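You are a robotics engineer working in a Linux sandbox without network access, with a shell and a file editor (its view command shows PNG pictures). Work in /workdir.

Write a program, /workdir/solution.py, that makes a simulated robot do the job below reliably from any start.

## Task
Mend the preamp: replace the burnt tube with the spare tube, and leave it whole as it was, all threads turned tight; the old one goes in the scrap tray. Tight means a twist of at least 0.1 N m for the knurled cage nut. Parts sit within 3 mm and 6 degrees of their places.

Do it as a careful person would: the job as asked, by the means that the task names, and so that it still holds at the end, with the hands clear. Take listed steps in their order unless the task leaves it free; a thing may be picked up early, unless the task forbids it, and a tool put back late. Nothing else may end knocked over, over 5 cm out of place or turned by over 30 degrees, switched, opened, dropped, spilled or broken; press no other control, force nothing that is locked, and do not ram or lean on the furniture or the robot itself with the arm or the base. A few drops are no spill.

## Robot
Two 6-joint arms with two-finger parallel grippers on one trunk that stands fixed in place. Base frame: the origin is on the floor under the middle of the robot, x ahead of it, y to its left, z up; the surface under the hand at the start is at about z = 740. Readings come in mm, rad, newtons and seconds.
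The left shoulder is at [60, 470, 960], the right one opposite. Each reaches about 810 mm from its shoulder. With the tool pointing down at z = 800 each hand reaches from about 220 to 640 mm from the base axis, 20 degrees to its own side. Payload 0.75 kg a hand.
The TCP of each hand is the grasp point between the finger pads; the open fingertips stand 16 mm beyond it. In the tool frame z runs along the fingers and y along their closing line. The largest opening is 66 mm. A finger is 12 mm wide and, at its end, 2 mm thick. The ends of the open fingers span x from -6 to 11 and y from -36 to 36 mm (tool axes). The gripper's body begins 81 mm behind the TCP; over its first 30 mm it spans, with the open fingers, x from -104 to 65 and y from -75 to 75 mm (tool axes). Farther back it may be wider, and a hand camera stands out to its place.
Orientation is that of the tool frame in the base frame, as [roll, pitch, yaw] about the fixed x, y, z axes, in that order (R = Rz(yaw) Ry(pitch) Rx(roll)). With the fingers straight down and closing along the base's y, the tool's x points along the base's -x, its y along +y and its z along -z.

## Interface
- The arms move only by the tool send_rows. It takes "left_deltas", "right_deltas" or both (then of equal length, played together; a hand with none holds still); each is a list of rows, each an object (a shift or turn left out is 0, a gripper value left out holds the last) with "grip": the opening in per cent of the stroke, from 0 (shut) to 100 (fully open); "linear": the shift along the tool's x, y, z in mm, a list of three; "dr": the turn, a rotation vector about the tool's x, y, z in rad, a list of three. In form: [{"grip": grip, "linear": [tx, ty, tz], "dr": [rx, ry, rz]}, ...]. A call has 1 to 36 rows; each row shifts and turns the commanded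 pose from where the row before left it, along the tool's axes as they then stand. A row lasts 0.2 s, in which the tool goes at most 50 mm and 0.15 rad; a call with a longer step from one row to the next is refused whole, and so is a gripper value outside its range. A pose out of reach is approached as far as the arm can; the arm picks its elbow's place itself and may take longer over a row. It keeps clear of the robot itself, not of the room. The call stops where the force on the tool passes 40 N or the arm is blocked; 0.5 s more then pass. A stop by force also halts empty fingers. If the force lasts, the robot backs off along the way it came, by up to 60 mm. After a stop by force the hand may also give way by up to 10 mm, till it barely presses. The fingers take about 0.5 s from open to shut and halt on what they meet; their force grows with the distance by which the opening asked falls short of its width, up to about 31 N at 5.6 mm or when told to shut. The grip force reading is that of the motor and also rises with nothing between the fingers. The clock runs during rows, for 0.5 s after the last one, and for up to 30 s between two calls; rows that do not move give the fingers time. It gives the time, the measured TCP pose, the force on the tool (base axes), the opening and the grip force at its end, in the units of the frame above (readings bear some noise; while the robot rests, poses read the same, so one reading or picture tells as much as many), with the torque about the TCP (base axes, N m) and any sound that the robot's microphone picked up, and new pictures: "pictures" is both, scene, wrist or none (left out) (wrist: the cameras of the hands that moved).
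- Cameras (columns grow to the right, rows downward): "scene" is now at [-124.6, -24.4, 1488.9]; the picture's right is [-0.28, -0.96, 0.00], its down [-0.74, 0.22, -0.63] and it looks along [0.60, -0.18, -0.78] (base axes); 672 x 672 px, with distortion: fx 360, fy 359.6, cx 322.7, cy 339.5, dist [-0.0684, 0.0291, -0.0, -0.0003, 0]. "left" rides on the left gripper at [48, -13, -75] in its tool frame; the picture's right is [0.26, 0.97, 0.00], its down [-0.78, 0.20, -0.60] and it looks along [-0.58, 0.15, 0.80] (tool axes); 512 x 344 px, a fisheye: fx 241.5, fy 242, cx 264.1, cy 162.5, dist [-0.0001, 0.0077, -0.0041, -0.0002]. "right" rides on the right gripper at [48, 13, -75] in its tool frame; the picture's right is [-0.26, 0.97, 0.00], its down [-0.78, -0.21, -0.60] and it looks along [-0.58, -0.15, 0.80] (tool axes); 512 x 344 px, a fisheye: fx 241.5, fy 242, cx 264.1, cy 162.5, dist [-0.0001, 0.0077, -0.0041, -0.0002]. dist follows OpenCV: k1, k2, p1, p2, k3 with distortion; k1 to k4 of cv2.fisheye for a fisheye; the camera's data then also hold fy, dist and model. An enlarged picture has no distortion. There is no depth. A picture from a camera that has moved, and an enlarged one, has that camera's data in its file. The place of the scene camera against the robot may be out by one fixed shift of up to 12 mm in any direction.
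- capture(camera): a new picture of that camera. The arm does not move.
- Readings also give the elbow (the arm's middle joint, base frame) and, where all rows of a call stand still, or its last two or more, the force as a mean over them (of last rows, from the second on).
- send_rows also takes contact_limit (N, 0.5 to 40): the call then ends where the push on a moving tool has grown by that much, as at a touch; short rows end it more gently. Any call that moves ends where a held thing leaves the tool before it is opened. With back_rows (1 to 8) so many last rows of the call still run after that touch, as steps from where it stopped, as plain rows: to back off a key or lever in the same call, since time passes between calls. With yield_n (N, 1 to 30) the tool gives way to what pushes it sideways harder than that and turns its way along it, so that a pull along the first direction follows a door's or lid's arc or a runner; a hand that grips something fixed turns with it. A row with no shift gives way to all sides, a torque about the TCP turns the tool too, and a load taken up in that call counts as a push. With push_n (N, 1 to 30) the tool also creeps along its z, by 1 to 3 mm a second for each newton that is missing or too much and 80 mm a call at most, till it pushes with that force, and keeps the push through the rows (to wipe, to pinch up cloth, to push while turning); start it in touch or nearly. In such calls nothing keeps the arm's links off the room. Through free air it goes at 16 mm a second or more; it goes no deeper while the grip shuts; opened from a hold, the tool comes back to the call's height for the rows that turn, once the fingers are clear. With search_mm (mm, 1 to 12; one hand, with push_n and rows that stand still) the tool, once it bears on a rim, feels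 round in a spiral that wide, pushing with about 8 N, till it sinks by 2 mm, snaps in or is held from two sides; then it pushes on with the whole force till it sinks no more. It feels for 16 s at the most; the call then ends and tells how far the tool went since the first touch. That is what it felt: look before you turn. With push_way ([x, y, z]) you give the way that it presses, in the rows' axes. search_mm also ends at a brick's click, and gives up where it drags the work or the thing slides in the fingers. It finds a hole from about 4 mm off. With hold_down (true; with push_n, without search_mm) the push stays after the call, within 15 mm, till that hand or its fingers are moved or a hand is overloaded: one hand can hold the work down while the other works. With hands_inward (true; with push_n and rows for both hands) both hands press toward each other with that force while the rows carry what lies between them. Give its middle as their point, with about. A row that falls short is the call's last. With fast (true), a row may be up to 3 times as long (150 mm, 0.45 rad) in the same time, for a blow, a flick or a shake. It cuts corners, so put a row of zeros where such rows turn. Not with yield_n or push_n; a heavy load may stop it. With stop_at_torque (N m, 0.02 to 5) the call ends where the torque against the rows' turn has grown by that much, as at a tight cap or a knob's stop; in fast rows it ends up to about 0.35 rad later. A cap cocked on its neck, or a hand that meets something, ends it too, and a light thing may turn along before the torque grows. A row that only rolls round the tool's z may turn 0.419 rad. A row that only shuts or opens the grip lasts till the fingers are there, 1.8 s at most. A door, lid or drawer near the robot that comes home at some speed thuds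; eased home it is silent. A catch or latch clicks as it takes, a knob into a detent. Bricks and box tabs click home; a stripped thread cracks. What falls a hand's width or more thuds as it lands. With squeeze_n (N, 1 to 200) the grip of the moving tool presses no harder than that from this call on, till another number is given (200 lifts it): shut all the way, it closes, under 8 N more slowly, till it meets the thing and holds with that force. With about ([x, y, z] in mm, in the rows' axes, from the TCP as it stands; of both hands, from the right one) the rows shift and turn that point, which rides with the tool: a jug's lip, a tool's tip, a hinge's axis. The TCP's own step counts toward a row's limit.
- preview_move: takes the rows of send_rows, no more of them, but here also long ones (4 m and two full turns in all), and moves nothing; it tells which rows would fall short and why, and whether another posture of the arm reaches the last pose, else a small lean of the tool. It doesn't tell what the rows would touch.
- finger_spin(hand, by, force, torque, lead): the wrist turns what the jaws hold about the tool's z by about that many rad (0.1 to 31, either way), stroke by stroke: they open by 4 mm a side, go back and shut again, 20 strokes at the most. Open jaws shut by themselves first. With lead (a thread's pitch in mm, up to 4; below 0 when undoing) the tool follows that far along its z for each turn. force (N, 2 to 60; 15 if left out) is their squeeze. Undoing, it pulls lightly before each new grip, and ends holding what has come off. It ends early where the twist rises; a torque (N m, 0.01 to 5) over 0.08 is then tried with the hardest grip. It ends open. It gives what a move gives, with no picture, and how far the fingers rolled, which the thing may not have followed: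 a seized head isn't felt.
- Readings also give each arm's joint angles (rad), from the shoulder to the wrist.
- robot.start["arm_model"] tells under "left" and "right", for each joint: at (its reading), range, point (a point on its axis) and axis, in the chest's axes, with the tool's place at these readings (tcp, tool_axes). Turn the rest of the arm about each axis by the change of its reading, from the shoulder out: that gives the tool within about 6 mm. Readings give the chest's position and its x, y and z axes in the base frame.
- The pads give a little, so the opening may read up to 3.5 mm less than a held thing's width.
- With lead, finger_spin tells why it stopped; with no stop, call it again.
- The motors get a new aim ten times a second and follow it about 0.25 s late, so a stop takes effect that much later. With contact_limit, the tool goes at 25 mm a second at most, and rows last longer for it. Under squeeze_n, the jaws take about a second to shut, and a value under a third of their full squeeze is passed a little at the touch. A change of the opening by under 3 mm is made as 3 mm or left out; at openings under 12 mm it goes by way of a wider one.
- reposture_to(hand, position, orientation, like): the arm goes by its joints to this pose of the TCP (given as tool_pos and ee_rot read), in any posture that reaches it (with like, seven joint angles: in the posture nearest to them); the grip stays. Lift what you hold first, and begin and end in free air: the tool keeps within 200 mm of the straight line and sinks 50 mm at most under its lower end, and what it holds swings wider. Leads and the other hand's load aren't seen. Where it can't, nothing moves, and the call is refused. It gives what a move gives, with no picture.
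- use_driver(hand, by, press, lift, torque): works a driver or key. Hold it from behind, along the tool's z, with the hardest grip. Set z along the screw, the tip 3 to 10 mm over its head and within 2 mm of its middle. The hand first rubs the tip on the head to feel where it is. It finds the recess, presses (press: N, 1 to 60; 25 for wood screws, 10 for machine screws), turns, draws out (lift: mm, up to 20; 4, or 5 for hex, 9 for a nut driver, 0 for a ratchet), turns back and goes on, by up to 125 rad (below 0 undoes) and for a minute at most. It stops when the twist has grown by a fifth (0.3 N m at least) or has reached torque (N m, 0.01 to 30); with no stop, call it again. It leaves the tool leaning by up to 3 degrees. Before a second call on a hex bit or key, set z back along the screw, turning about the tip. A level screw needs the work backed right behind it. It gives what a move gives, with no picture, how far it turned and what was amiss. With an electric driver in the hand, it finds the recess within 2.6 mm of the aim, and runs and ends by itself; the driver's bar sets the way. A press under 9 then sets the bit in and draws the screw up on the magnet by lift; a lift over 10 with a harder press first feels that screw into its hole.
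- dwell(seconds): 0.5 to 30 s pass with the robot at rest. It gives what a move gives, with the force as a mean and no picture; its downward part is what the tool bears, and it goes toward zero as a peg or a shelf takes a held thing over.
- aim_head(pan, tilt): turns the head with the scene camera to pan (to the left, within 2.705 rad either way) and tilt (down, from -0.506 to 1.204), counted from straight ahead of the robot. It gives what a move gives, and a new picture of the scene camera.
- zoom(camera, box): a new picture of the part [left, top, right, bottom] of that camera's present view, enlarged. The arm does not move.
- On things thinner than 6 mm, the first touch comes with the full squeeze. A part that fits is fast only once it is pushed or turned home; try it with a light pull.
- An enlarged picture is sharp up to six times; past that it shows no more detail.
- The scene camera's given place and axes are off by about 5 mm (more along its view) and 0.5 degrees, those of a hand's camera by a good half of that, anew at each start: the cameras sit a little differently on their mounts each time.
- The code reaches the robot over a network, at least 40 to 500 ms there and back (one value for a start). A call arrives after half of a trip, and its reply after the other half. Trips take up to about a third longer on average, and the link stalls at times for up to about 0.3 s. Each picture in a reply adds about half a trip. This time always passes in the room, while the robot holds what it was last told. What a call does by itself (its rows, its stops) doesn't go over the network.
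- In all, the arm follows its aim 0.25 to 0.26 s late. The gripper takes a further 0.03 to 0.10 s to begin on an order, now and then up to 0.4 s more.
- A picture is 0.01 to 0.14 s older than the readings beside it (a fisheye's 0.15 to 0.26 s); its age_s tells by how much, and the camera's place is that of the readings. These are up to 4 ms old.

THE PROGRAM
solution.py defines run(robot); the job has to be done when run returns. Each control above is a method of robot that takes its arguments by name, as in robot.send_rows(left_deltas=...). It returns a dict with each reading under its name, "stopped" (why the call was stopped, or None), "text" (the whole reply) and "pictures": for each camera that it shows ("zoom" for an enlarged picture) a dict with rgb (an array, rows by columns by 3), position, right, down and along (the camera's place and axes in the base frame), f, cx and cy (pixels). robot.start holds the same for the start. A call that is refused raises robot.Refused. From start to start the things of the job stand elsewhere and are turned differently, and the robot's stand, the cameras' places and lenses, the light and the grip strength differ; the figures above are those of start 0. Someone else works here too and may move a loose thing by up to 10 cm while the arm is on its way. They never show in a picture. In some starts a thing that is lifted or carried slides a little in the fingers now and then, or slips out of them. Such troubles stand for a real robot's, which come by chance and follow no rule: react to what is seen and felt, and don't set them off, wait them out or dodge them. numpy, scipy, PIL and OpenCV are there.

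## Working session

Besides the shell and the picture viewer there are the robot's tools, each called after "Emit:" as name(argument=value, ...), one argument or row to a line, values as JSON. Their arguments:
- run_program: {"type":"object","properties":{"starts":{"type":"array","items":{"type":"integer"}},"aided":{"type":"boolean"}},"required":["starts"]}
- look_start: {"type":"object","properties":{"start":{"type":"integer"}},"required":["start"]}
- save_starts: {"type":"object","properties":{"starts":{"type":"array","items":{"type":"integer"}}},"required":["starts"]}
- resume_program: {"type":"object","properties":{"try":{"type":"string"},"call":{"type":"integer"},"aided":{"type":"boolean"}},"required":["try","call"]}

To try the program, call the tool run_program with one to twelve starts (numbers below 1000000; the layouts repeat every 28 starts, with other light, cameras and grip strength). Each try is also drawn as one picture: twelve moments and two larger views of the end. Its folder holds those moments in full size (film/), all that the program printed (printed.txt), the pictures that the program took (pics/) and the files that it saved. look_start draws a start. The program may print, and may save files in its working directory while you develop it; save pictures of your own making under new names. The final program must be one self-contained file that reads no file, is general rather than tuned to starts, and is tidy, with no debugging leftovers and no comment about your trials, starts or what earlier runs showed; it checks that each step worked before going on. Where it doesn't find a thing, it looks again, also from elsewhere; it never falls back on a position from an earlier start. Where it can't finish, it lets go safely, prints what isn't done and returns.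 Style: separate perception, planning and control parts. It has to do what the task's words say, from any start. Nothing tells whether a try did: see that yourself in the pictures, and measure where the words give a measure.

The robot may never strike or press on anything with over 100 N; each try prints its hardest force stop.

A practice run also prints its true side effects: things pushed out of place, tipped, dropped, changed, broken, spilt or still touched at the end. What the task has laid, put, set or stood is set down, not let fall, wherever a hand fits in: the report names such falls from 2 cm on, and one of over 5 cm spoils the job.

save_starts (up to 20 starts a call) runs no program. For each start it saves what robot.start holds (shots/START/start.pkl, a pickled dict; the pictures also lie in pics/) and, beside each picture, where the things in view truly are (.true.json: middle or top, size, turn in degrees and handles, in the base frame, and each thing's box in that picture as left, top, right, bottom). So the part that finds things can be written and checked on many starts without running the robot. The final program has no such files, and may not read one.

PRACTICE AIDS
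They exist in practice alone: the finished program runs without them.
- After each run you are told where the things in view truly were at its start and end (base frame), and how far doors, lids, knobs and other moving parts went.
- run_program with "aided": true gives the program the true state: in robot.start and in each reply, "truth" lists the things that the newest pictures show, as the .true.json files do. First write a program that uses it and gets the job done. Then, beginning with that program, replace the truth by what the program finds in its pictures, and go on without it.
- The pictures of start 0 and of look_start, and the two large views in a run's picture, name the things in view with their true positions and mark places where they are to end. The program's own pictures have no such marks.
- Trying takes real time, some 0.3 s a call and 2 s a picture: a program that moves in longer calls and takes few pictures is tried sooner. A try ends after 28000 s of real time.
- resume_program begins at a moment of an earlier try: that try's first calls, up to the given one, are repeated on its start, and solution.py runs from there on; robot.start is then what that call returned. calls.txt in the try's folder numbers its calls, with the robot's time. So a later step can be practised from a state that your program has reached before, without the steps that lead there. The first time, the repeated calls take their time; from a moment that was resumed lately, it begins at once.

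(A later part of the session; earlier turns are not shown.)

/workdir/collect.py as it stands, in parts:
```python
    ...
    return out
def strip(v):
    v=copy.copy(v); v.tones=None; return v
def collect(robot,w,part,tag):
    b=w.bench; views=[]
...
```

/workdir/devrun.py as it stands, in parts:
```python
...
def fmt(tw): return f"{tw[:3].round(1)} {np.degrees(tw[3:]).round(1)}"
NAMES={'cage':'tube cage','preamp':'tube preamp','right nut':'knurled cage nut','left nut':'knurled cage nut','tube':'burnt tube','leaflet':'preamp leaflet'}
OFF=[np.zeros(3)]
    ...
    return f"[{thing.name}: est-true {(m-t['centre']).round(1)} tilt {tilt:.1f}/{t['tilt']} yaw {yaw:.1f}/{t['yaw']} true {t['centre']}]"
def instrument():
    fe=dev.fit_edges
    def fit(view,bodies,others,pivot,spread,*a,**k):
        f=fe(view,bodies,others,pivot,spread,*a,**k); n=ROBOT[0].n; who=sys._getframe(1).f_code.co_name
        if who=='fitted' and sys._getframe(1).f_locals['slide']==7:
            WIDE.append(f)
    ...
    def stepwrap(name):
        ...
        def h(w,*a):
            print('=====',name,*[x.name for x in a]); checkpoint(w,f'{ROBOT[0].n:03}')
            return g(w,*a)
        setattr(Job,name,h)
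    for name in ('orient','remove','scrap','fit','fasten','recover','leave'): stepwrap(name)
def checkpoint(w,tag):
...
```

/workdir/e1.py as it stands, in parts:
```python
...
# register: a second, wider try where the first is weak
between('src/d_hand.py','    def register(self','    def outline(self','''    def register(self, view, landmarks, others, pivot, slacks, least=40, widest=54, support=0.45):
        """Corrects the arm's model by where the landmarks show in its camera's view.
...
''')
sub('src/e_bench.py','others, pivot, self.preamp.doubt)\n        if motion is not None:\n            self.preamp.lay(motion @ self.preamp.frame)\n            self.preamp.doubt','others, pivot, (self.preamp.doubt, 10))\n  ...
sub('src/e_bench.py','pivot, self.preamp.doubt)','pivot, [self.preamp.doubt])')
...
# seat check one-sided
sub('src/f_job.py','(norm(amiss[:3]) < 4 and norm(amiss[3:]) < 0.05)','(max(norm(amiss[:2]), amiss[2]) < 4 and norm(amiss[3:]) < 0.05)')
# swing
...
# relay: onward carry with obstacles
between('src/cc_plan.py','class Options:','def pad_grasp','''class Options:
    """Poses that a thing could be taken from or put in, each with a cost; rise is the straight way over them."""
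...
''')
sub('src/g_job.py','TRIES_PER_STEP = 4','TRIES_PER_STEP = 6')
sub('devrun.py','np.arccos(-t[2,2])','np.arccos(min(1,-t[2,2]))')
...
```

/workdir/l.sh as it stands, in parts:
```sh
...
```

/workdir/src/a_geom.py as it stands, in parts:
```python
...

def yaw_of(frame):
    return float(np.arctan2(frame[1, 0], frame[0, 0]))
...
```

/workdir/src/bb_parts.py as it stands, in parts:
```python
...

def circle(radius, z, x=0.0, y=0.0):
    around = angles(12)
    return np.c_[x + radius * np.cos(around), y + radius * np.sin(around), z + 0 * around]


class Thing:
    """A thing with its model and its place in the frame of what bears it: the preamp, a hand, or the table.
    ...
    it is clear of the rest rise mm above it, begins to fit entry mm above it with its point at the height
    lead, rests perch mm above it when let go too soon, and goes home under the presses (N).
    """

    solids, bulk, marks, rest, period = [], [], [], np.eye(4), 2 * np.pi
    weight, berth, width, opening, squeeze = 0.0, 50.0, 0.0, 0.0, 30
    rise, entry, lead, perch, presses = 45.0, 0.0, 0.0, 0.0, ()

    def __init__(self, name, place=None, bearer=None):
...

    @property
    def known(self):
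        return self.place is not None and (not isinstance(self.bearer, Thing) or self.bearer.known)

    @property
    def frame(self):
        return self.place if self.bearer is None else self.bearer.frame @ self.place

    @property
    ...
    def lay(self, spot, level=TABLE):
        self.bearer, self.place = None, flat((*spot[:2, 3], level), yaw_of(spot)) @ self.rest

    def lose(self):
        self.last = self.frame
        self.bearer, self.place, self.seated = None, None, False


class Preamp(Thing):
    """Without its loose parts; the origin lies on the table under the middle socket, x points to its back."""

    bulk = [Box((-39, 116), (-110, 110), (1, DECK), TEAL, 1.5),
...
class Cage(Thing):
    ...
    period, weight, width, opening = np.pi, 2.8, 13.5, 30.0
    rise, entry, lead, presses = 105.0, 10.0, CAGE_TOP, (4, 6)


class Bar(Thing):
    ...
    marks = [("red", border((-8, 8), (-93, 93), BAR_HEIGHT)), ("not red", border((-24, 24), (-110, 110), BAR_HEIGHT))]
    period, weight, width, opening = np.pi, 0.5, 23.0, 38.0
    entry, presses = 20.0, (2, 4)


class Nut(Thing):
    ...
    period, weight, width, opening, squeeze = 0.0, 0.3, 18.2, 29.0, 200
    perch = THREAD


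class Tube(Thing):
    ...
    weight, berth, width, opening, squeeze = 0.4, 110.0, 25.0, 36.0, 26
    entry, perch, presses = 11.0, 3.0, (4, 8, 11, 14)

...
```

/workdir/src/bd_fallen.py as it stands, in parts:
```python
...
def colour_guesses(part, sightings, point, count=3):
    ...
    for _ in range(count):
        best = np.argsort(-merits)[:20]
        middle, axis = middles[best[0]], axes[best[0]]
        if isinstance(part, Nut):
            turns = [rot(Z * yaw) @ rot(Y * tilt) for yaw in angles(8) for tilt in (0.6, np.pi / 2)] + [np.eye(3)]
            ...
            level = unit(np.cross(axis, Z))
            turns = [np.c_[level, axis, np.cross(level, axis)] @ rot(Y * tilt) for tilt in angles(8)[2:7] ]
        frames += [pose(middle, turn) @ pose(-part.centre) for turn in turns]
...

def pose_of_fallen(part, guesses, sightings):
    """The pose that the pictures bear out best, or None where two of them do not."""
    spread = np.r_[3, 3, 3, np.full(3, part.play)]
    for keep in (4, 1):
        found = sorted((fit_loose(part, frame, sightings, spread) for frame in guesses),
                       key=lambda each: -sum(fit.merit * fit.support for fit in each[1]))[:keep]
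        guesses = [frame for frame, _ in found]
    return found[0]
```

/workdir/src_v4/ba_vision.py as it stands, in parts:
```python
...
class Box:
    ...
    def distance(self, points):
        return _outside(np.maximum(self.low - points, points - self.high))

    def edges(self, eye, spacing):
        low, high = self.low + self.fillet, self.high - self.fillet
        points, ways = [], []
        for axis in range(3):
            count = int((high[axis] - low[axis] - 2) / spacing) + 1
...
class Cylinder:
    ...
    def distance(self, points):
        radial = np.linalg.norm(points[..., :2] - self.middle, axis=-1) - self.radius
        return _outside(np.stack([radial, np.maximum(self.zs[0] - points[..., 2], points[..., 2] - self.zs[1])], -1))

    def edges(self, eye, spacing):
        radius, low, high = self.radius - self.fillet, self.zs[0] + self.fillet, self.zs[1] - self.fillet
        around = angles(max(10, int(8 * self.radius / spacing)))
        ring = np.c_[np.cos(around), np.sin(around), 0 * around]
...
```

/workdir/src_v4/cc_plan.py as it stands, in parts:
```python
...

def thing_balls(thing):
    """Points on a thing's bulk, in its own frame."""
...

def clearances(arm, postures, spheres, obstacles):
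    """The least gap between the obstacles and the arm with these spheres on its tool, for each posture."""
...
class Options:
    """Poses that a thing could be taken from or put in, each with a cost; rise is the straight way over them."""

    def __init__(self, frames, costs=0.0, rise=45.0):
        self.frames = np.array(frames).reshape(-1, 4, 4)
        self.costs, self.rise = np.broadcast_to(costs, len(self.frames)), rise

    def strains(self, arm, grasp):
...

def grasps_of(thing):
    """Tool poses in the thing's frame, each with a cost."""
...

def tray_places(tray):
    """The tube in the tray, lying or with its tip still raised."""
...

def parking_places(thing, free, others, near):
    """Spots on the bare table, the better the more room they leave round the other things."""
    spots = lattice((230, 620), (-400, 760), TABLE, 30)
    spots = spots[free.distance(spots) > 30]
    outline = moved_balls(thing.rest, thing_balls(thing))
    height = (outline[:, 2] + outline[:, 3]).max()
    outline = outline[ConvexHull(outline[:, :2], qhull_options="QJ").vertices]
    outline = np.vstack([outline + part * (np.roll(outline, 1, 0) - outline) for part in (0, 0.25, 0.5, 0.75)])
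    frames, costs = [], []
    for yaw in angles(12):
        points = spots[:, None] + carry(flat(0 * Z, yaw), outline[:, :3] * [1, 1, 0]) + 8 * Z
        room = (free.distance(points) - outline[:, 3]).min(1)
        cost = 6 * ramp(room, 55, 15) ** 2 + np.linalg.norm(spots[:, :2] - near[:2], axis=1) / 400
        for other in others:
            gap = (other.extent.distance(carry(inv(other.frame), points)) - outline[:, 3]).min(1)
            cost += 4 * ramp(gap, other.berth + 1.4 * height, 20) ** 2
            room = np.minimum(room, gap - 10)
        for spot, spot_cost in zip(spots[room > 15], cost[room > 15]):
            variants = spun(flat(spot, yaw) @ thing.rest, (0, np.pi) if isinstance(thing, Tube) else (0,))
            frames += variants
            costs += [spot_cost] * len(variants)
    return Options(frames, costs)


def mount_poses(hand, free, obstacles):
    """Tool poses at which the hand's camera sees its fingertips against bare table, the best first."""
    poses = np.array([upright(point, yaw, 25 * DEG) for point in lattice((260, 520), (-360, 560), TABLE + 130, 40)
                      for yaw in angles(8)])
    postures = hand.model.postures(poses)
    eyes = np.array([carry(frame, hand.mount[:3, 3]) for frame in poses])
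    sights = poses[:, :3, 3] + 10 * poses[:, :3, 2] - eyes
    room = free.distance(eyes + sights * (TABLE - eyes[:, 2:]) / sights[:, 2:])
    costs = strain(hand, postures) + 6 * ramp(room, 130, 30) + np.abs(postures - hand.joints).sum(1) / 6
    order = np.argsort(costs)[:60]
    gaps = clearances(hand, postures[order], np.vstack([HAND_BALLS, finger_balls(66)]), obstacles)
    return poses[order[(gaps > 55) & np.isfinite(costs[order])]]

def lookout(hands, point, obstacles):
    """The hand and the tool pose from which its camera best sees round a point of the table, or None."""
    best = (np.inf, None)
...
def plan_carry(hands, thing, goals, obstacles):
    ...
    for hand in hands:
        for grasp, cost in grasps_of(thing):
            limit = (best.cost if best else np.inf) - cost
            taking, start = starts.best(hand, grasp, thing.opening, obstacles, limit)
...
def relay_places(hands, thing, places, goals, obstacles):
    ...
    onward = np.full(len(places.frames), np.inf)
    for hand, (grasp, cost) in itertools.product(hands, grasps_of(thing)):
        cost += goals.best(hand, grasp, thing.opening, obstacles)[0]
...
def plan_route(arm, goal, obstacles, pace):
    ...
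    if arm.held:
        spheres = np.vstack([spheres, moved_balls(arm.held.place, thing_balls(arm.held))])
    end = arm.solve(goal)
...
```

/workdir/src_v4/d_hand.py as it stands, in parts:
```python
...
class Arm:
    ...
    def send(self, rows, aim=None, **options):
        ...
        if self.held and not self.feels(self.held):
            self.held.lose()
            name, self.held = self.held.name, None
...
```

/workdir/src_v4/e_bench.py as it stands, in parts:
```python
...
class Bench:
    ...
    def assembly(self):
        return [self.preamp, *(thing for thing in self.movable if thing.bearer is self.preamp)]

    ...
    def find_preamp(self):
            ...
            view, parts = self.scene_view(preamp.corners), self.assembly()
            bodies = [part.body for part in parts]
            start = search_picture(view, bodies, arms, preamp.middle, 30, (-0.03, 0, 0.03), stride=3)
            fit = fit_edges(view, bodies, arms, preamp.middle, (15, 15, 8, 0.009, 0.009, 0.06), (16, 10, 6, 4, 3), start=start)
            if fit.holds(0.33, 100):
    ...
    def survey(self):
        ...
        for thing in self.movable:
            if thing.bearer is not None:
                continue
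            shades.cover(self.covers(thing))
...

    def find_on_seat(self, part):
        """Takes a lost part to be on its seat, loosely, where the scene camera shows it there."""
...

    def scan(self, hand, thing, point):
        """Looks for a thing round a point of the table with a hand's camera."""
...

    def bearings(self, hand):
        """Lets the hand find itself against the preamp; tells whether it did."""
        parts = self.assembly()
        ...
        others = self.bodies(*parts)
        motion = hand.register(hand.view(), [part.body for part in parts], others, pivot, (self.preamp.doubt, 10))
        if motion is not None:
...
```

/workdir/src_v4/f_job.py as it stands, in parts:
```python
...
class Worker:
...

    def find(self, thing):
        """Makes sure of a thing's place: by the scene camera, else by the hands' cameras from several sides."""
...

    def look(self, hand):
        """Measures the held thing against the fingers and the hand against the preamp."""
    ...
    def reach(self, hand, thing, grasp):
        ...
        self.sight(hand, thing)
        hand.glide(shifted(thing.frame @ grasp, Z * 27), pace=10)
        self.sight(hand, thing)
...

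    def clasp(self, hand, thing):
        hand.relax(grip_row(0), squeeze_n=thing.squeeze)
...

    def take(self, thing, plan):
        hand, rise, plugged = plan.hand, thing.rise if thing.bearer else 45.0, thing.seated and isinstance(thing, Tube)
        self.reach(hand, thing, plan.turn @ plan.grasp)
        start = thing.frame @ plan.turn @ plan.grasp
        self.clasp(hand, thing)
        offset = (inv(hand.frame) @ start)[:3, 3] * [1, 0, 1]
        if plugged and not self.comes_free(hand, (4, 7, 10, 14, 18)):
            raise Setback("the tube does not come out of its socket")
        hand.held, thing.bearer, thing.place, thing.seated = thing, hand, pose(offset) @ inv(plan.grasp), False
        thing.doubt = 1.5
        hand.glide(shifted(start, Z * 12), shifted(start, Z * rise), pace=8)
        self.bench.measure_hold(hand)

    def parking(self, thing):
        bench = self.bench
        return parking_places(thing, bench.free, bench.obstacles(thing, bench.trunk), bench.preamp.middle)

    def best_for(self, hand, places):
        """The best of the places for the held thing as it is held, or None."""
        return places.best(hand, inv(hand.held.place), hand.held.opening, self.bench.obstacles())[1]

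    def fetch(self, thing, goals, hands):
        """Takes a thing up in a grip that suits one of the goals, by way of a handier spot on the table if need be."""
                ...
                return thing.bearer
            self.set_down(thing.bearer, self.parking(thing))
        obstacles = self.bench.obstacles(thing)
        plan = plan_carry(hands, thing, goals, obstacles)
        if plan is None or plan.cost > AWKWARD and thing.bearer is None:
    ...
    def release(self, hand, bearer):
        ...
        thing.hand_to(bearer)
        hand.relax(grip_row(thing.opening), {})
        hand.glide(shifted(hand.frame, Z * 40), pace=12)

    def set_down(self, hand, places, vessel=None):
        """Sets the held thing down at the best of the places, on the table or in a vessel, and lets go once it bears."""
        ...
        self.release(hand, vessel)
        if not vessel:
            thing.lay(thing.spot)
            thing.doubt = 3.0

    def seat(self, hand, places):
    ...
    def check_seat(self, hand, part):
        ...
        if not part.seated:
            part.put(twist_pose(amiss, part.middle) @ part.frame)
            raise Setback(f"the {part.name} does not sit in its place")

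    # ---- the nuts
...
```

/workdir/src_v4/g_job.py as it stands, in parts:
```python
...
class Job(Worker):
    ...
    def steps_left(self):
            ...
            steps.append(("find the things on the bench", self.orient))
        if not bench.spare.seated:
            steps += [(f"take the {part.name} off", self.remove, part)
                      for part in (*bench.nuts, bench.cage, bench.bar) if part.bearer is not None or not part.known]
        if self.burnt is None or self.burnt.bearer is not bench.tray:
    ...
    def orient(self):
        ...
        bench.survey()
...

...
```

```bash
cd /workdir && python - <<'E'
from ed import *
# ---------- parts
sub('src/bb_parts.py','''    lead, rests perch mm above it when let go too soon, and goes home under the presses (N).
    """
''','''    lead, and goes home under the presses (N). After a fall it may lie askew: its first guesses may then be
    out by play (rad), and when it is let go at one of the tilts in topples it drops flat.
    """
''')
sub('src/bb_parts.py','''    rise, entry, lead, perch, presses = 45.0, 0.0, 0.0, 0.0, ()
''','''    rise, entry, lead, presses = 45.0, 0.0, 0.0, ()
    fallen, askew, on_edge, play, topples = False, False, False, 0.15, ()
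''')
sub('src/bb_parts.py','''    @property
    def spot(self):
''','''    @property
    def surface(self):
        """Points on its bulk, in its own frame."""
        return np.unique(np.vstack([solid.surface() for solid in self.bulk]).round(2), axis=0)

    @property
    def spot(self):
''')
sub('src/bb_parts.py','''        self.bearer, self.place = None, flat((*spot[:2, 3], level), yaw_of(spot)) @ self.rest

    def lose(self):
        self.last = self.frame
        self.bearer, self.place, self.seated = None, None, False
''','''        self.bearer, self.place = None, flat((*spot[:2, 3], level), yaw_of(spot)) @ self.rest

    def lose(self, fallen=False):
        self.last, self.bearer, self.place = self.frame, None, None
        self.fallen, self.seated, self.askew, self.on_edge = fallen, False, False, False

    def turned(self, vector):
        """The motion, in its own frame, that turns it about its centre."""
        return twist_pose(np.r_[0, 0, 0, vector], self.centre)
''')
sub('src/bb_parts.py','''    rise, entry, lead, presses = 105.0, 10.0, CAGE_TOP, (4, 6)
''','''    rise, entry, lead, presses, play = 105.0, 10.0, CAGE_TOP, (4, 6), 0.06
''')
sub('src/bb_parts.py','''    period, weight, width, opening = np.pi, 0.5, 23.0, 38.0
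    entry, presses = 20.0, (2, 4)
''','''    period, weight, entry, presses, topples = np.pi, 0.5, 20.0, (2, 4), (-0.9,)

    @property
    def width(self):
        return 8.0 if self.on_edge else 23.0

    @property
    def opening(self):
        return self.width + 15
''')
sub('src/bb_parts.py','''    perch = THREAD
''','''    play, topples = 0.25, (-0.6, -0.3, 0.3, 0.6)
''')
sub('src/bb_parts.py','''    entry, perch, presses = 11.0, 3.0, (4, 8, 11, 14)''','''    entry, presses = 11.0, (4, 8, 11, 14)''')
sub('src/bb_parts.py','''def circle(radius, z, x=0.0, y=0.0):
    around = angles(12)
    return np.c_[x + radius * np.cos(around), y + radius * np.sin(around), z + 0 * around]


''','')
sub('src/a_geom.py','''def yaw_of(''','''def circle(radius, z, x=0.0, y=0.0):
    around = angles(12)
    return np.c_[x + radius * np.cos(around), y + radius * np.sin(around), z + 0 * around]


def yaw_of(''')
sub('src/ba_vision.py','''        return _outside(np.maximum(self.low - points, points - self.high))
''','''        return _outside(np.maximum(self.low - points, points - self.high))

    def surface(self):
        points = lattice(*zip(self.low, self.high), 16)
        return points[self.distance(points) > -0.1]
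''')
sub('src/ba_vision.py','''points[..., 2] - self.zs[1])], -1))
''','''points[..., 2] - self.zs[1])], -1))

    def surface(self):
        return np.vstack([circle(self.radius, z, *self.middle) for z in lattice(0, 0, self.zs, 18)[:, 2]])
''')
# ---------- planning
between('src/cc_plan.py','def thing_balls','def clearances','')
sub('src/cc_plan.py','''        spheres = np.vstack([spheres, moved_balls(arm.held.place, thing_balls(arm.held))])''','''        spheres = np.vstack([spheres, balls(carry(arm.held.place, arm.held.surface), 0)])''')
sub('src/cc_plan.py','''    """Poses that a thing could be taken from or put in, each with a cost; rise is the straight way over them."""

    def __init__(self, frames, costs=0.0, rise=45.0):
        self.frames = np.array(frames).reshape(-1, 4, 4)
        self.costs, self.rise = np.broadcast_to(costs, len(self.frames)), rise
''','''    """Poses that a thing could be taken from or put in, each with a cost.

    rise is the straight way over them; fitting asks for a grasp with which a part can be fitted to the preamp.
    """

    def __init__(self, frames, costs=0.0, rise=45.0, fitting=False):
        self.frames = np.array(frames).reshape(-1, 4, 4)
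        self.costs, self.rise, self.fitting = np.broadcast_to(costs, len(self.frames)), rise, fitting
''')
between('src/cc_plan.py','def grasps_of','def tray_places','''def grasps_of(thing, fitting):
    """Tool poses in the thing's frame, each with a cost; those that are not for fitting serve to get at it anywhere."""
    if isinstance(thing, Tube):
        return [(pad_grasp(height, 0, pitch * DEG, short), (abs(pitch) / 70) ** 2 + short / 2)
                for pitch in range(-100, 101, 10) for height, short in ((53, 0), (46, 0), (46, 3))]
    if isinstance(thing, Nut):
        leaning = [(pad_grasp(7, 0, side * pitch * DEG, short), 2 + pitch / 60 + short)
                   for pitch in (15, 30, 45, 60, 72) for side in (-1, 1) for short in (2.5, 4)]
        return [(upright(Z * 16, 0) @ pose(-0.5 * X), 0.0), *([] if fitting else leaning)]
    top = CAGE_TOP + 9.5 if isinstance(thing, Cage) else 10.0 if thing.on_edge else 9.0
    face = pose(thing.centre, rot(Y * np.pi / 2)) if thing.on_edge else np.eye(4)
    alongs = (0,) if fitting or isinstance(thing, Cage) else (0, -45, 45, -85, 85)
    return [(pose(Y * along) @ face @ pad_grasp(top, yaw * DEG, pitch * DEG), ((pitch - 18) / 25) ** 2 + abs(along) / 12)
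            for along in alongs for yaw in (-90, 90) for pitch in (-20, -10, 0, 10, 20, 30, 40)]


def spun(frame, turns):
    return [frame @ flat(0 * Z, turn) for turn in turns]


def likenesses(thing, frame, rise=45.0, fitting=False):
    """The poses in which the thing is just as it is at frame; a round one is best taken where the fingers close level."""
    if isinstance(thing, (Bar, Cage)):
        return Options([frame], 0.0, rise, fitting)
    frames = spun(frame, np.arctan2(frame[2, 1], frame[2, 0]) + angles(32))
    if isinstance(thing, Nut) and frame[2, 2] < 0.5:
        frames += [each @ thing.turned(Y * np.pi) for each in frames]
    slopes = np.abs(np.array(frames)[:, 2, 1])
    return Options(np.array(frames)[slopes < 0.45], 6 * slopes[slopes < 0.45], rise, fitting)


''')
between('src/cc_plan.py','def parking_places','def mount_poses','''def parking_places(thing, free, others, near):
    """Spots on the bare table, the better the more room they leave round the other things."""
    spots = lattice((230, 620), (-400, 760), TABLE, 30)
    spots = spots[free.distance(spots) > 30]
    outline = carry(thing.rest, thing.surface)
    height = outline[:, 2].max()
    outline = outline[ConvexHull(outline[:, :2]).vertices] * [1, 1, 0]
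    outline = np.vstack([outline + part * (np.roll(outline, 1, 0) - outline) for part in (0, 0.25, 0.5, 0.75)])
    frames, costs = [], []
    for yaw in angles(12):
        points = spots[:, None] + carry(flat(8 * Z, yaw), outline)
        room = free.distance(points).min(1)
        cost = 6 * ramp(room, 55, 15) ** 2 + np.linalg.norm(spots[:, :2] - near[:2], axis=1) / 400
        for other in others:
            gap = other.extent.distance(carry(inv(other.frame), points)).min(1)
            cost += 4 * ramp(gap, other.berth + 1.4 * height, 20) ** 2
            room = np.minimum(room, gap - 10)
        for spot, spot_cost in zip(spots[room > 15], cost[room > 15]):
            variants = spun(flat(spot, yaw) @ thing.rest, (0, np.pi) if isinstance(thing, Tube) else (0,))
            frames += variants
            costs += [spot_cost] * len(variants)
    return Options(frames, costs)


def with_topples(thing, places):
    """The places, and the best of them again with the thing tilted so that it will drop flat there."""
    best, frames, costs = np.argsort(places.costs)[:400], [places.frames], [places.costs]
    for tilt in thing.topples:
        tilted = thing.turned(Y * tilt)
        frames.append(places.frames[best] @ shifted(tilted, -Z * carry(tilted, thing.surface)[:, 2].min()))
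        costs.append(places.costs[best] + 3 + 3 * abs(tilt))
    return Options(np.vstack(frames), np.concatenate(costs))


''')
sub('src/cc_plan.py','''        for grasp, cost in grasps_of(thing):
            limit''','''        for grasp, cost in grasps_of(thing, goals.fitting):
            limit''')
sub('src/cc_plan.py','''itertools.product(hands, grasps_of(thing)):''','''itertools.product(hands, grasps_of(thing, goals.fitting)):''')
sub('src/cc_plan.py','''def lookout(hands, point, obstacles):
    """The hand and the tool pose from which its camera best sees round a point of the table, or None."""''','''def lookout(hands, point, obstacles):
    """The hand and the tool pose from which its camera best sees round a point, or None."""''')
# ---------- hand
sub('src/d_hand.py','self.held.lose()','self.held.lose(fallen=True)')
# ---------- fallen
sub('src/bd_fallen.py','''        best = np.argsort(-merits)[:20]
        middle, axis = middles[best[0]], axes[best[0]]
''','''        middle, axis = middles[merits.argmax()], axes[merits.argmax()]
''')
sub('src/bd_fallen.py','for tilt in angles(8)[2:7] ]','for tilt in np.linspace(-1, 1, 5) * np.pi / 2]')
between('src/bd_fallen.py','def pose_of_fallen',None,'''def pose_of_fallen(part, guesses, sightings):
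    """The pose that the pictures bear out best, or None where fewer than two of them do."""
    spread = np.r_[3, 3, 3, np.full(3, part.play)]
    for keep in (4, 1):
        found = sorted((fit_loose(part, frame, sightings, spread) for frame in guesses),
                       key=lambda each: -sum(fit.merit * fit.support for fit in each[1]))[:keep]
        guesses = [frame for frame, _ in found]
    frame, fits = found[0]
    return frame if sum(fit.holds(0.55, 20) for fit in fits) >= 2 else None


def at_rest(part, frame):
    """A nut's or the bar's pose, trued to lie flat or on its side, and on a surface, where it nearly does."""
    if not part.topples:
        return frame
    axis = frame[:3, 2]
    hinge = frame[:3, 1] if isinstance(part, Bar) else unit(np.cross(Z, axis))
    slant = wrap(np.arctan2(np.cross(Z, axis) @ hinge, axis[2]), np.pi / 2)
    if abs(slant) < 14 * DEG:
        frame = frame @ part.turned(-slant * hinge @ frame[:3, :3])
    levels = TABLE + np.array([0, DECK, NUT_FOOT if isinstance(part, Nut) else 0])
    gap = min(levels - carry(frame, part.surface)[:, 2].min(), key=abs)
    return shifted(frame, Z * gap * (abs(gap) < 8))


def right_way_up(part, frame):
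    """Of the poses in which a nut or the bar looks alike, the one with its top, and then its x axis, highest."""
    if part.topples and frame[2, 2] < 0:
        frame = frame @ part.turned(Y * np.pi)
    return frame @ part.turned(Z * np.pi) if part.topples and frame[2, 0] < -0.2 else frame
''')
# ---------- bench
sub('src/e_bench.py','''        return [self.preamp, *(thing for thing in self.movable if thing.bearer is self.preamp)]''','''        return [self.preamp, *(thing for thing in self.movable if thing.bearer is self.preamp and not thing.askew)]''')
sub('src/e_bench.py','''            bodies = [part.body for part in parts]
            start = search_picture(view, bodies, arms, preamp.middle, 30, (-0.03, 0, 0.03), stride=3)
            fit = fit_edges(view, bodies, arms, preamp.middle,''','''            bodies, others = [part.body for part in parts], arms + [part.body for part in self.movable if part.askew]
            start = search_picture(view, bodies, others, preamp.middle, 30, (-0.03, 0, 0.03), stride=3)
            fit = fit_edges(view, bodies, others, preamp.middle,''')
sub('src/e_bench.py','''            if thing.bearer is not None:
                continue''','''            if thing.bearer is not None or thing.fallen:
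                continue''')
between('src/e_bench.py','    def find_on_seat','    def scan(','''    def over_seat(self, part):
        """Tells whether a lost part was last known over its seat."""
        return norm((part.last - self.preamp.frame @ part.seat)[:2, 3]) < 60

    def sighting(self, view, part, covers):
        things = self.things(part)
        alike = [(other.bulk, other.frame) for other in things if part.topples and other.shade == part.shade]
        return Sighting(view, [*covers, *alike], [other.body for other in things])

    def hints(self, part):
        """Points of the table where the scene camera shows something of a part's colour."""
        shades = Shades(self.scene_view(), [(other.bulk, other.frame) for other in self.things(part)] + self.arms())
        return [spot[:3, 3] for score, spot in shades.matches(part.marks, BENCH, yaws_of(part), count=2) if score > 0.72]

    def find_fallen(self, part, sightings, point):
        """Works out from several pictures how a fallen part lies round a point; tells whether they show it."""
        seat = self.preamp.frame @ part.seat
        guesses = colour_guesses(part, sightings, point) if part.topples else seat_guesses(part, seat)
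        frame = pose_of_fallen(part, guesses, sightings)
        if frame is None:
            return False
        frame = right_way_up(part, frame)
        part.bearer, part.fallen, part.doubt = self.preamp, False, 3.0
        part.put(at_rest(part, frame))
        level = part.frame[2, 2] > np.cos(4 * DEG)
        if isinstance(part, Nut) and level and norm((part.place - part.seat)[:3, 3]) < 5:
            part.place = shifted(part.seat, Z * THREAD)
        elif level and part.frame[2, 3] < TABLE + 2:
            part.lay(part.frame)
        else:
            part.askew, part.on_edge = True, isinstance(part, Bar) and part.frame[2, 0] > 0.7
        return True

    def locate_askew(self, hand, part):
        """Measures with the hand's camera how a part lies askew; tells whether it may still be there."""
        self.bearings(hand)
        sighting = self.sighting(hand.close_view(part.corners), part, [hand.fingers(2.5)])
        frame, (fit,) = fit_loose(part, part.frame, [sighting], np.r_[2, 2, 1, np.full(3, part.play / 3)])
        part.put(at_rest(part, frame))
        return fit.holds(0.35) or fit.count < 16

''')
sub('src/e_bench.py','''    def bearings(self, hand):
        """Lets the hand find itself against the preamp; tells whether it did."""''','''    def bearings(self, hand, view=None):
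        """Lets the hand find itself against the preamp; tells whether it did."""''')
sub('src/e_bench.py','''hand.register(hand.view(), [part.body for part in parts]''','''hand.register(view or hand.view(), [part.body for part in parts]''')
# ---------- worker
between('src/f_job.py','    def find(self','    def look(self','''    def look_from_above(self, point):
        """Takes a free hand to where its camera sees round a point; gives that hand, or None."""
        station = lookout([hand for hand in self.hands if not hand.held], point, self.bench.obstacles())
        if station:
            station[0].grip(STROKE)
            self.travel(*station)
        return station and station[0]

    def look_round(self, part, point):
        """Looks for a fallen part round a point, from one side after another; tells whether it was found."""
        bench, point = self.bench, np.r_[point[:2], TABLE + 50]
        self.withdraw()
        sightings = [bench.sighting(bench.scene_view(point + lattice((-120, 120), (-130, 130), (-50, 90), 300)), part, bench.arms())]
        for offset in ((20, 0, 0), (-80, 0, 0), (60, 80, 0), (60, -80, 0)):
            hand = self.look_from_above(point + offset)
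            if hand:
                view = hand.view()
                if norm(point - bench.preamp.middle) < 250:
                    bench.bearings(hand, view)
                sightings.insert(0, bench.sighting(view, part, [hand.fingers(3)]))
                if len(sightings) > 2 and bench.find_fallen(part, sightings, point):
                    return True
        return False

    def find_fallen(self, part):
        """Looks for a part where it fell; a nut or the bar, which may lie on its side, also where its colour shows."""
        bench, point = self.bench, part.last[:3, 3]
        if (part.topples or bench.over_seat(part)) and self.look_round(part, point):
            return
        if part.topples:
            self.withdraw()
            if any(self.look_round(part, hint) for hint in bench.hints(part)):
                return
        if part.known:
            part.lose()
        part.fallen = False

    def find(self, thing):
        """Makes sure of a thing's place: by the scene camera, else by the hands' cameras from several sides."""
        bench = self.bench
        if thing.fallen:
            self.find_fallen(thing)
        bench.survey()
        if thing.place is None and not all(map(self.at_home, self.hands)):
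            self.withdraw()
            bench.survey()
        near = bench.preamp.middle * Y if thing.last is None else thing.last[:3, 3]
        points = lattice((200, 560), (-260, 580), TABLE, 210)
        for point in sorted(points, key=lambda point: norm((point - near)[:2]))[:8]:
            hand = None if thing.known else self.look_from_above(point)
            if hand:
                bench.scan(hand, thing, point)
        if not thing.known:
            raise Setback(f"the {thing.name} was not found")

    def sight(self, hand, thing):
        """Looks at a thing from where the hand is, before it comes nearer."""
        bench = self.bench
        if bench.preamp in (thing, thing.bearer) and not thing.askew:
            if not bench.bearings(hand):
                raise Setback("the preamp is not where it was")
        elif not (bench.locate_askew if thing.askew else bench.locate)(hand, thing):
            thing.lose(fallen=thing.askew)
            raise Setback(f"the {thing.name} is not where it was")

''')
between('src/f_job.py','''        hand.glide(shifted(thing.frame @ grasp, Z * 27), pace=10)''','    def clasp','''        for _ in range(2):
            hand.glide(shifted(thing.frame @ grasp, Z * 27), pace=10)
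            self.sight(hand, thing)
            hand.glide(thing.frame @ grasp, pace=5)
            if hand.miss(thing.frame @ grasp)[2] > -5.5:
                hand.settle(thing.frame @ grasp, across=0.9, height=1.2, tilt=0.02, tries=3)
                return
            thing.doubt = self.bench.preamp.doubt = 3.0
        raise Setback(f"the fingers do not get round the {thing.name}")

''')
between('src/f_job.py','    def take(self','    def best_for','''    def take(self, thing, plan):
        hand, preamp = plan.hand, self.bench.preamp
        rise, plugged = thing.rise if thing.bearer else 45.0, isinstance(thing, Tube) and thing.bearer is preamp
        self.reach(hand, thing, plan.turn @ plan.grasp)
        start = clear = thing.frame @ plan.turn @ plan.grasp
        if isinstance(thing, Cage) and thing.askew:
            clear = shifted(preamp.frame @ thing.seat, Z * (thing.place - thing.seat)[2, 3]) @ plan.grasp
        self.clasp(hand, thing)
        offset = (inv(hand.frame) @ start)[:3, 3] * [1, 0, 1]
        if plugged and not self.comes_free(hand, (4, 7, 10, 14, 18)):
            raise Setback("the tube does not come out of its socket")
        hand.held, thing.bearer, thing.place = thing, hand, pose(offset) @ inv(plan.grasp)
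        thing.doubt, thing.seated, thing.askew = 3.0 if thing.askew else 1.5, False, False
        hand.glide(shifted(start, Z * 12), shifted(clear, Z * rise), pace=8)
        self.bench.measure_hold(hand)

    def parking(self, thing):
        bench = self.bench
        places = parking_places(thing, bench.free, bench.obstacles(thing, bench.trunk), bench.preamp.middle)
        return with_topples(thing, places) if thing.askew or thing.bearer in self.hands else places

''')
sub('src/f_job.py','''            self.set_down(thing.bearer, self.parking(thing))
        obstacles''','''            self.set_down(thing.bearer, self.parking(thing))
            self.find(thing)
        obstacles''')
sub('src/f_job.py','''        hand.relax(grip_row(thing.opening), {})
        hand.glide(shifted(hand.frame, Z * 40), pace=12)

    def set_down''','''        hand.relax(grip_row(thing.opening), {})
        hand.glide(shifted(hand.frame, 40 * (-hand.frame[:3, 2] if thing.on_edge else Z)), pace=12)

    def set_down''')
sub('src/f_job.py','''        if not vessel:
            thing.lay(thing.spot)
            thing.doubt = 3.0
''','''        if thing.topples and thing.frame[2, 2] < np.cos(12 * DEG):
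            thing.lose(fallen=True)
        elif not vessel:
            thing.lay(thing.spot)
            thing.doubt = 3.0
''')
# ---------- job
sub('src/g_job.py','''        if not bench.spare.seated:
            steps += [(f"take the {part.name} off", self.remove, part)
                      for part in (*bench.nuts, bench.cage, bench.bar) if part.bearer is not None or not part.known]
''','''        steps += [(f"find where the {part.name} fell", self.find, part) for part in bench.movable if part.fallen]
        in_the_way = [part for part in (*bench.nuts, bench.cage, bench.bar)
                      if part.askew or not bench.spare.seated and (part.bearer is not None or not part.known)]
        in_the_way.sort(key=lambda part: part.askew and part.middle[2] < TABLE + 85)
        steps += [(f"take the {part.name} off", self.remove, part) for part in in_the_way]
''')
sub('src/g_job.py','''        if isinstance(part, Nut) and part.bearer is self.bench.preamp:''','''        if isinstance(part, Nut) and part.bearer is self.bench.preamp and not part.askew:''')
sub('src/g_job.py','''part.seat, part.rise)''','''part.seat, part.rise, fitting=True)''')
sub('src/g_job.py','''            self.screw_on(self.fetch(nut, self.parking(nut), [self.hand_for(nut)]))''','''            places = self.parking(nut)
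            self.screw_on(self.fetch(nut, Options(places.frames, places.costs, fitting=True), [self.hand_for(nut)]))''')
between('src/g_job.py','''        self.find_preamp()
        bench.preamp.doubt = 3.0''','    def work','''        if bench.cage.fallen and bench.over_seat(bench.cage):
            bench.cage.bearer, bench.cage.place, bench.cage.askew = bench.preamp, shifted(bench.cage.seat, 8 * Z), True
        self.find_preamp()
        bench.preamp.doubt = 3.0

''')
E
grep -n "thing_balls\|moved_balls\|perch\|find_on_seat" src/*.py devrun.py
```

```text
devrun.py:65:    wrapm(Bench,'find_on_seat',lambda r,b,t: f'{t.name} {t.known} {versus(t)}')
```

```bash
cd /workdir && python - <<'E'
from ed import *
between('src/bd_fallen.py','def right_way_up',None,'''def right_way_up(part, frame):
    """Of the poses in which a nut or the bar looks alike, one with its top up (on edge: its x axis), turned as it last was."""
    if not part.topples:
        return frame
    up = 0 if isinstance(part, Bar) and abs(frame[2, 0]) > 0.7 else 2
    return max((frame @ part.turned(np.pi * axis) for axis in (0 * Z, X, Y, Z)),
               key=lambda each: 2 * np.sign(each[2, up]) + each[:3, 1] @ part.last[:3, 1])
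''')
sub('src/f_job.py','''            part.put(twist_pose(amiss, part.middle) @ part.frame)
''','''            part.put(twist_pose(amiss, part.middle) @ part.frame)
            part.askew = True
''')
sub('devrun.py','''    wrapm(Bench,'find_on_seat',lambda r,b,t: f'{t.name} {t.known} {versus(t)}')
''','''    wrapm(Bench,'find_fallen',lambda r,b,t,*a: f'{t.name} {r} askew {t.askew} edge {t.on_edge} {carry(inv(b.preamp.frame),t.middle).round() if t.known else ""} {versus(t)}')
    wrapm(Bench,'locate_askew',lambda r,b,h,t: f'{r} {versus(t)}')
    wrapm(dev,'fit_loose',lambda r,p,f,S,sp: None if len(S)>1 else f'{r[1][0].support:.2f}/{r[1][0].count} {fmt(r[1][0].twist)}')
    pf=dev.pose_of_fallen
    def pof(part,g,S):
        f=pf(part,g,S); n=ROBOT[0].n
        try:
            print(f'  #{n} pose_of_fallen',None if f is None else [f'{x.support:.2f}/{x.count}' for x in dev.fit_loose(part,f,S,np.r_[3,3,3,.1,.1,.1])[1]])
            pickle.dump((copy.copy(part).__class__,g,[(strip(x.view),x.others) for x in S],f),open(f'fallen{n:03}.pkl','wb'))
        except Exception as e: print('pof',e)
        return f
    dev.pose_of_fallen=pof
''')
sub('devrun.py','''        if who=='fitted' and''','''        if who=='fit_loose' and len(sys._getframe(1).f_locals['sightings'])>1: return f
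        if who=='fitted' and''')
sub('devrun.py','''def instrument():''','''def strip(v):
    v=copy.copy(v); v.tones=None; return v
def instrument():''')
sub('devrun.py',"('orient','remove',","('orient','find_fallen','remove',")
sub('devrun.py',"print('=====',name,*[x.name for x in a]); checkpoint(w,f'{ROBOT[0].n:03}')","print('=====',name,*[x.name for x in a]); checkpoint(w,f'{ROBOT[0].n:03}') if name!='find_fallen' else None")
E
cat > inject.py <<'E'
from devrun import *
def injecting(robot,chance,table_chance):
    """Lets things slip 30-48 mm into a lift, each at most once from the preamp and once from the table."""
    rng=np.random.default_rng(int(abs(robot.start['left_tool_pos'][0])*1000+abs(robot.start['right_tool_pos'][1])*77)); done=set()
    def slip(hand,thing,z0):
        h=rng.uniform(30,48); hand.glide(shifted(hand.frame,Z*(z0+h-thing.middle[2])),pace=8)
        hand.held=None; thing.lose(fallen=True); hand.grip(thing.width+rng.uniform(4,7),rest=3); hand.grip(0)
        print('INJECTED',thing.name,round(h)); raise Setback(f'the {thing.name} has been dropped on purpose')
    take,unscrew=Worker.take,Worker.unscrew
    def take2(w,thing,plan):
        key=(thing.name,thing.bearer is None); z0=thing.middle[2]; new=key not in done; done.add(key)
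        if not (new and rng.random()<(table_chance if key[1] else chance)): return take(w,thing,plan)
        rise=thing.rise; thing.rise=28.0
        try: take(w,thing,plan)
        finally: thing.rise=rise
        slip(plan.hand,thing,z0)
    def unscrew2(w,nut):
        key=(nut.name,False); new=key not in done; done.add(key); unscrew(w,nut)
        if new and rng.random()<chance: slip(nut.bearer,nut,TABLE+NUT_FOOT+6+4)
    Worker.take,Worker.unscrew=take2,unscrew2
E
cat > solution.py <<'E'
import sys; sys.path.insert(0,'/workdir')
from devrun import *
def body(robot,w):
    b=w.bench; nut=b.nuts[0]; nut.fallen=True
    w.recover(); w.find(nut); w.remove(nut); tshow('knurled cage nut')
    w.fasten(nut); tshow('knurled cage nut')
    w.withdraw(); b.scene_view(); tshow('knurled cage nut')
def run(robot): go(robot,'038_start58/ck_drop.pkl',body)
E
```

```text
(no output)
```

Emit:
resume_program(
  try="038_start58",
  call=117,
  aided=true,
)

```text
start 58: the program ran to its end; ended at 788 s after 381 calls; force stops 0; side effects: pa nut1 is still touched; picture: runs/040_start58/film.png
truly, at the start (base frame, mm): clamp bar middle [457.0, 60.0, 868.0], turned -90.0 degrees; tube cage middle [457.0, 60.0, 841.0], turned -90.0 degrees; left tube middle [457.0, 107.0, 830.0], turned -90.0 degrees; spare tube middle [441.0, 367.0, 754.0], turned 161.0 degrees; right tube middle [457.0, 13.0, 830.0], turned -90.0 degrees; knurled cage nut middle [457.0, 148.0, 881.0], turned -90.0 degrees; knurled cage nut middle [457.0, -28.0, 881.0], turned -90.0 degrees; burnt tube middle [457.0, 60.0, 830.0], turned -90.0 degrees; scrap tray top [490.0, -153.0, 744.0], turned -123.0 degrees; tube stand middle [424.0, 235.0, 749.0], turned -60.0 degrees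; tube preamp middle [495.0, 60.0, 811.0], turned -90.0 degrees; scrap tray middle [490.0, -153.0, 753.0], turned -123.0 degrees
truly, at the end (base frame, mm): clamp bar middle [457.0, 60.0, 868.0], turned -90.0 degrees; tube cage middle [457.0, 60.0, 841.0], turned -90.0 degrees; left tube middle [457.0, 107.0, 830.0], turned -90.0 degrees; spare tube middle [441.0, 367.0, 754.0], turned 161.0 degrees; right tube middle [457.0, 13.0, 830.0], turned -90.0 degrees; knurled cage nut middle [457.0, 148.0, 881.0], turned -90.0 degrees; knurled cage nut middle [457.0, -28.0, 883.0], turned -140.0 degrees; burnt tube middle [457.0, 60.0, 830.0], turned -90.0 degrees; scrap tray top [490.0, -153.0, 744.0], turned -123.0 degrees; tube preamp middle [495.0, 60.0, 811.0], turned -90.0 degrees; scrap tray middle [490.0, -153.0, 753.0], turned -123.0 degrees; preamp leaflet middle [736.0, 49.0, 873.0], turned -103.0 degrees; tube stand middle [424.0, 235.0, 749.0], turned -60.0 degrees; purple t-shirt middle [492.0, 734.0, 766.0], its own corners (two of the hem, then the upper outer ends) [[510.0, 726.0, 741.0], [476.0, 785.0, 741.0], [454.0, 821.0, 745.0], [558.0, 661.0, 741.0]], the middle of its top edge [492.0, 849.0, 741.0], 24% lying open
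CRASH Traceback (most recent call last):
  File "/workdir/devrun.py", line 125, in go
    if body: body(robot,w)
             ~~~~^^^^^^^^^
  File "solution.py", line 6, in body
    w.fasten(nut); tshow('knurled cage nut')
    ~~~~~~~~^^^^^
  File "/workdir/devrun.py", line 105, in h
    return g(w,*a)
  File "/workdir/src/g_job.py", line 84, in fasten
    self.tighten(nut)
    ~~~~~~~~~~~~^^^^^
  File "/workdir/src/f_job.py", line 432, in tighten
    raise Setback(f"the {nut.name} does not come tight")
dev.Setback: the right nut does not come tight


LEFT 10
```

```bash
cd /workdir && W=190 ./l.sh 040_start58 0 900 'settle|glide|wind| go ' | head -70; tail -5 runs/040_start58/log.txt | cut -c1-200
```

```text
===== recover
 fit#121 find_preamp n=895 s=0.72 [-2.3 -3.3 0. ] [ 0. -0. -0.3]
 #121 t205 find_preamp True [461.71 68.96 740. ] yaw -0.34 offset [4.62 9.03 0. ] fix [3.9 7.1 5.3] [-0.5 0.3 -0. ]
===== find_fallen right nut
 fit#126 register n=344 s=0.63 [ 0.3 -0.9 0.3] [0. 0. 0.2]
 fit#130 register n=261 s=0.57 [0.5 0.5 1.6] [ 0.1 -0.1 -0. ]
 fit#130 register n=261 s=0.56 [0.6 0.5 1.7] [ 0.1 -0.1 -0.1]
 #130 pose_of_fallen None
 #130 t217 find_fallen right nut False askew False edge False 
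 fit#135 register n=779 s=0.67 [0.6 0.2 1.9] [ 0.1 -0.3 -0.1]
 #135 pose_of_fallen ['0.91/58', '0.66/32', '0.78/49', '0.71/52']
 #135 t232 find_fallen right nut True askew True edge False [ 14. -61. 141.] [right nut: est-true [ 0.1 -1. 0. ] tilt 0.0/180 yaw 136.3/-77.0 true [471.0, -1.0, 881.0]]
 fit#137 lay_by_picture n=68 s=0.37 [-3.1 0.3 -0.5] [-0.2 0. 4.1]
 fit#137 lay_by_picture n=65 s=0.63 [-1.7 2.8 -0.8] [-0.3 0.1 -6.3]
 #137 t232 search spare tube True [spare tube: est-true [ 2.7 0.6 -0.4] tilt 92.5/93 yaw 77.7/161.0 true [441.0, 367.0, 754.0]]
===== remove right nut
 fit#139 lay_by_picture n=68 s=0.42 [-3.5 1. -0.7] [-0.3 -0. 6.4]
 fit#139 lay_by_picture n=65 s=0.62 [-1.6 2.9 -0.8] [-0.6 0.1 -6.6]
 #139 t232 search spare tube True [spare tube: est-true [ 2.7 0.7 -0.4] tilt 92.5/93 yaw 77.4/161.0 true [441.0, 367.0, 754.0]]
 #139 t232 plan_carry right nut l 7.4: [473. 14. 890.] lean 30 az 109 camup e1.1 r0.3 -> [316. 159. 755.] lean 30 az -120 camup e1.6 r-0.5
 fit#144 register n=497 s=0.79 [-1.2 0.4 -1.5] [ 0.2 0. -0.3]
 fit#145 fit_loose n=76 s=0.64 [-0.1 -0.2 -1.3] [-0.4 -8.1 -0.4]
 #145 t252 fit_loose 0.64/76 [-0.1 -0.2 -1.3] [-0.4 -8.1 -0.4]
 #145 t252 locate_askew True [right nut: est-true [-0.1 -1.2 0. ] tilt 0.0/180 yaw 135.8/-77.0 true [471.0, -1.0, 881.0]]
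 fit#148 register n=425 s=0.76 [-0.4 -0.1 0. ] [ 0. -0.1 -0.1]
 fit#149 fit_loose n=76 s=0.66 [-0. 0.4 -1.3] [ 2.9 -5.4 0.3]
 #149 t256 fit_loose 0.66/76 [-0. 0.4 -1.3] [ 2.9 -5.4 0.3]
 #149 t256 locate_askew True [right nut: est-true [-0.3 -0.8 0. ] tilt 0.0/180 yaw 136.0/-77.0 true [471.0, -1.0, 881.0]]
 #152 t261 clasp open 18.1 sq 32.0 [right nut: est-true [-0.3 -0.8 -1. ] tilt 0.0/179 yaw 136.0/-76.0 true [471.0, -1.0, 882.0]]
 fit#155 fitted n=51 s=0.79 [-0. -1. -2.] [-6. -2.2 -0. ]
 #155 t264 measure_hold True open 18.1 [right nut: est-true [-0.5 -1.6 -3.1] tilt 6.5/180 yaw 108.6/-76.0 true [473.0, 0.0, 929.0]]
 fit#159 fitted n=51 s=0.86 [-0.2 -0.1 0.8] [-0.2 0.1 0. ]
 #159 t276 measure_hold True open 18.1 [right nut: est-true [-1.7 -5.4 0.4] tilt 0.5/174 yaw -120.1/56.0 true [315.0, 159.0, 792.0]]
 truth knurled cage nut [457.0, 148.0, 881.0] -90.0 0 [875.0, 887.0] 
 truth knurled cage nut [317.0, 161.0, 746.0] 57.0 180 [740.0, 752.0] 
===== fasten right nut
 #165 t285 plan_carry NONE
 #165 t285 plan_carry right nut l 7.2: [321. 159. 756.] lean 15 az -75 camup e1.6 r-0.2 -> [320. -38. 756.] lean 15 az 90 camup e1.2 r0.1
 fit#169 lay_by_picture n=78 s=0.75 [1. 2. 1.8] [ 0.6 0.6 -0. ]
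 fit#169 lay_by_picture n=78 s=0.75 [ 1. -2. 1.8] [ 0.6 0.6 -0. ]
 fit#169 register n=77 s=0.74 [ 0.2 -0.2 1.3] [0.2 0.1 0. ]
 #169 t291 locate True [right nut: est-true [-0.6 -4.3 0. ] tilt 0.0/180 yaw -120.1/57.0 true [317.0, 161.0, 746.0]]
 fit#172 register n=75 s=0.80 [-0.6 0.1 0.6] [0.1 0.1 0. ]
 #172 t294 locate True [right nut: est-true [-0.8 -4.3 0. ] tilt 0.0/180 yaw -120.1/57.0 true [317.0, 161.0, 746.0]]
 #177 t301 clasp open 18.9 sq 31.9 [right nut: est-true [-1.8 -4.3 -1. ] tilt 0.0/180 yaw -120.1/58.0 true [318.0, 161.0, 747.0]]
 fit#180 fitted n=54 s=0.70 [0.1 0. 0.3] [-1.3 -0.5 -0. ]
 #180 t304 measure_hold True open 18.9 [right nut: est-true [-1.3 -3.6 0.4] tilt 1.4/179 yaw -75.4/57.0 true [318.0, 160.0, 792.0]]
 fit#183 fitted n=52 s=0.29 [ 0.2 -0.3 -0.4] [ 0. 0.1 -0. ]
 wide n=53 s=0.39 [ 0.1 4.6 -7.2] [-38.2 0.4 -0.2]
 #183 t313 measure_hold False open 18.1 [right nut: est-true [-2.1 -4.2 2.1] tilt 0.2/179 yaw 89.9/-127.0 true [318.0, -48.0, 788.0]]
 #187 t320 plan_carry right nut r 0.7: [320. -42. 756.] lean 0 az -180 camdn e1.5 r0.1 -> [320. -72. 756.] lean 0 az -180 camdn e1.6 r0.1
 fit#192 lay_by_picture n=92 s=0.58 [2. 5.1 1.9] [-0.5 0.9 -0.1]
 fit#192 lay_by_picture n=92 s=0.59 [-0. 1.1 1.9] [-0.5 0.9 -0.1]
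 fit#192 register n=90 s=0.58 [0.4 0.3 1.1] [-0.1 0.1 -0.1]
 #192 t334 locate True [right nut: est-true [-0.8 1.4 0. ] tilt 0.0/180 yaw 89.7/-127.0 true [318.0, -47.0, 746.0]]
 fit#195 register n=94 s=0.59 [-0.7 -0.6 1.1] [-0.1 0.1 0. ]
 #195 t336 locate True [right nut: est-true [-1.1 1.2 0. ] tilt 0.0/180 yaw 89.7/-127.0 true [318.0, -47.0, 746.0]]
 #197 t340 clasp open 18.1 sq 31.9 [right nut: est-true [-1.1 1.2 0. ] tilt 0.0/180 yaw 89.7/-126.0 true [318.0, -47.0, 746.0]]
 fit#200 fitted n=53 s=0.37 [ 0.4 0.5 -0.9] [-1. 0.6 -0. ]
 wide n=53 s=0.42 [ 1. 1. -2.] [-4.9 3.4 -0.1]
 #200 t344 measure_hold False open 18.1 [right nut: est-true [-1. 2.2 -0.2] tilt 0.1/180 yaw 55.8/-127.0 true [319.0, -47.0, 794.0]]
 fit#203 fitted n=50 s=0.60 [-0. 0.2 -2.9] [ 0.7 -2.2 -0.2]
 wide n=51 s=0.72 [-0.7 0.3 -4.1] [ 1.7 -4.9 -0.5]
 #203 t352 measure_hold True open 18.1 [right nut: est-true [-1.5 -0.2 -0.1] tilt 10.7/169 yaw -154.3/25.0 true [458.0, -31.0, 913.0]]
 fit#204 register n=365 s=0.79 [-0.7 0.7 -0.1] [-0.1 0. 0. ]
 fit#207 fitted n=55 s=0.96 [-0.2 -0. -0.3] [ 0.1 -0.1 -0. ]
 #207 t357 measure_hold True open 18.1 [right nut: est-true [-1.1 -0.9 -0.2] tilt 10.2/170 yaw -154.3/25.0 true [458.0, -27.0, 894.0]]
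 fit#208 register n=301 s=0.81 [-0.2 0.1 -0.3] [-0.1 -0. 0.1]
 #213 t364 press [-0. -0. -5.] -> 6.3 open 18.1 F [19.6 22.3 16.6]
 #214 t366 press [0. 0. 3.] -> 5.6 open 18.1 F [18.3 18. -2.2]
    self.tighten(nut)
    ~~~~~~~~~~~~^^^^^
  File "/workdir/src/f_job.py", line 432, in tighten
    raise Setback(f"the {nut.name} does not come tight")
dev.Setback: the right nut does not come tight
```

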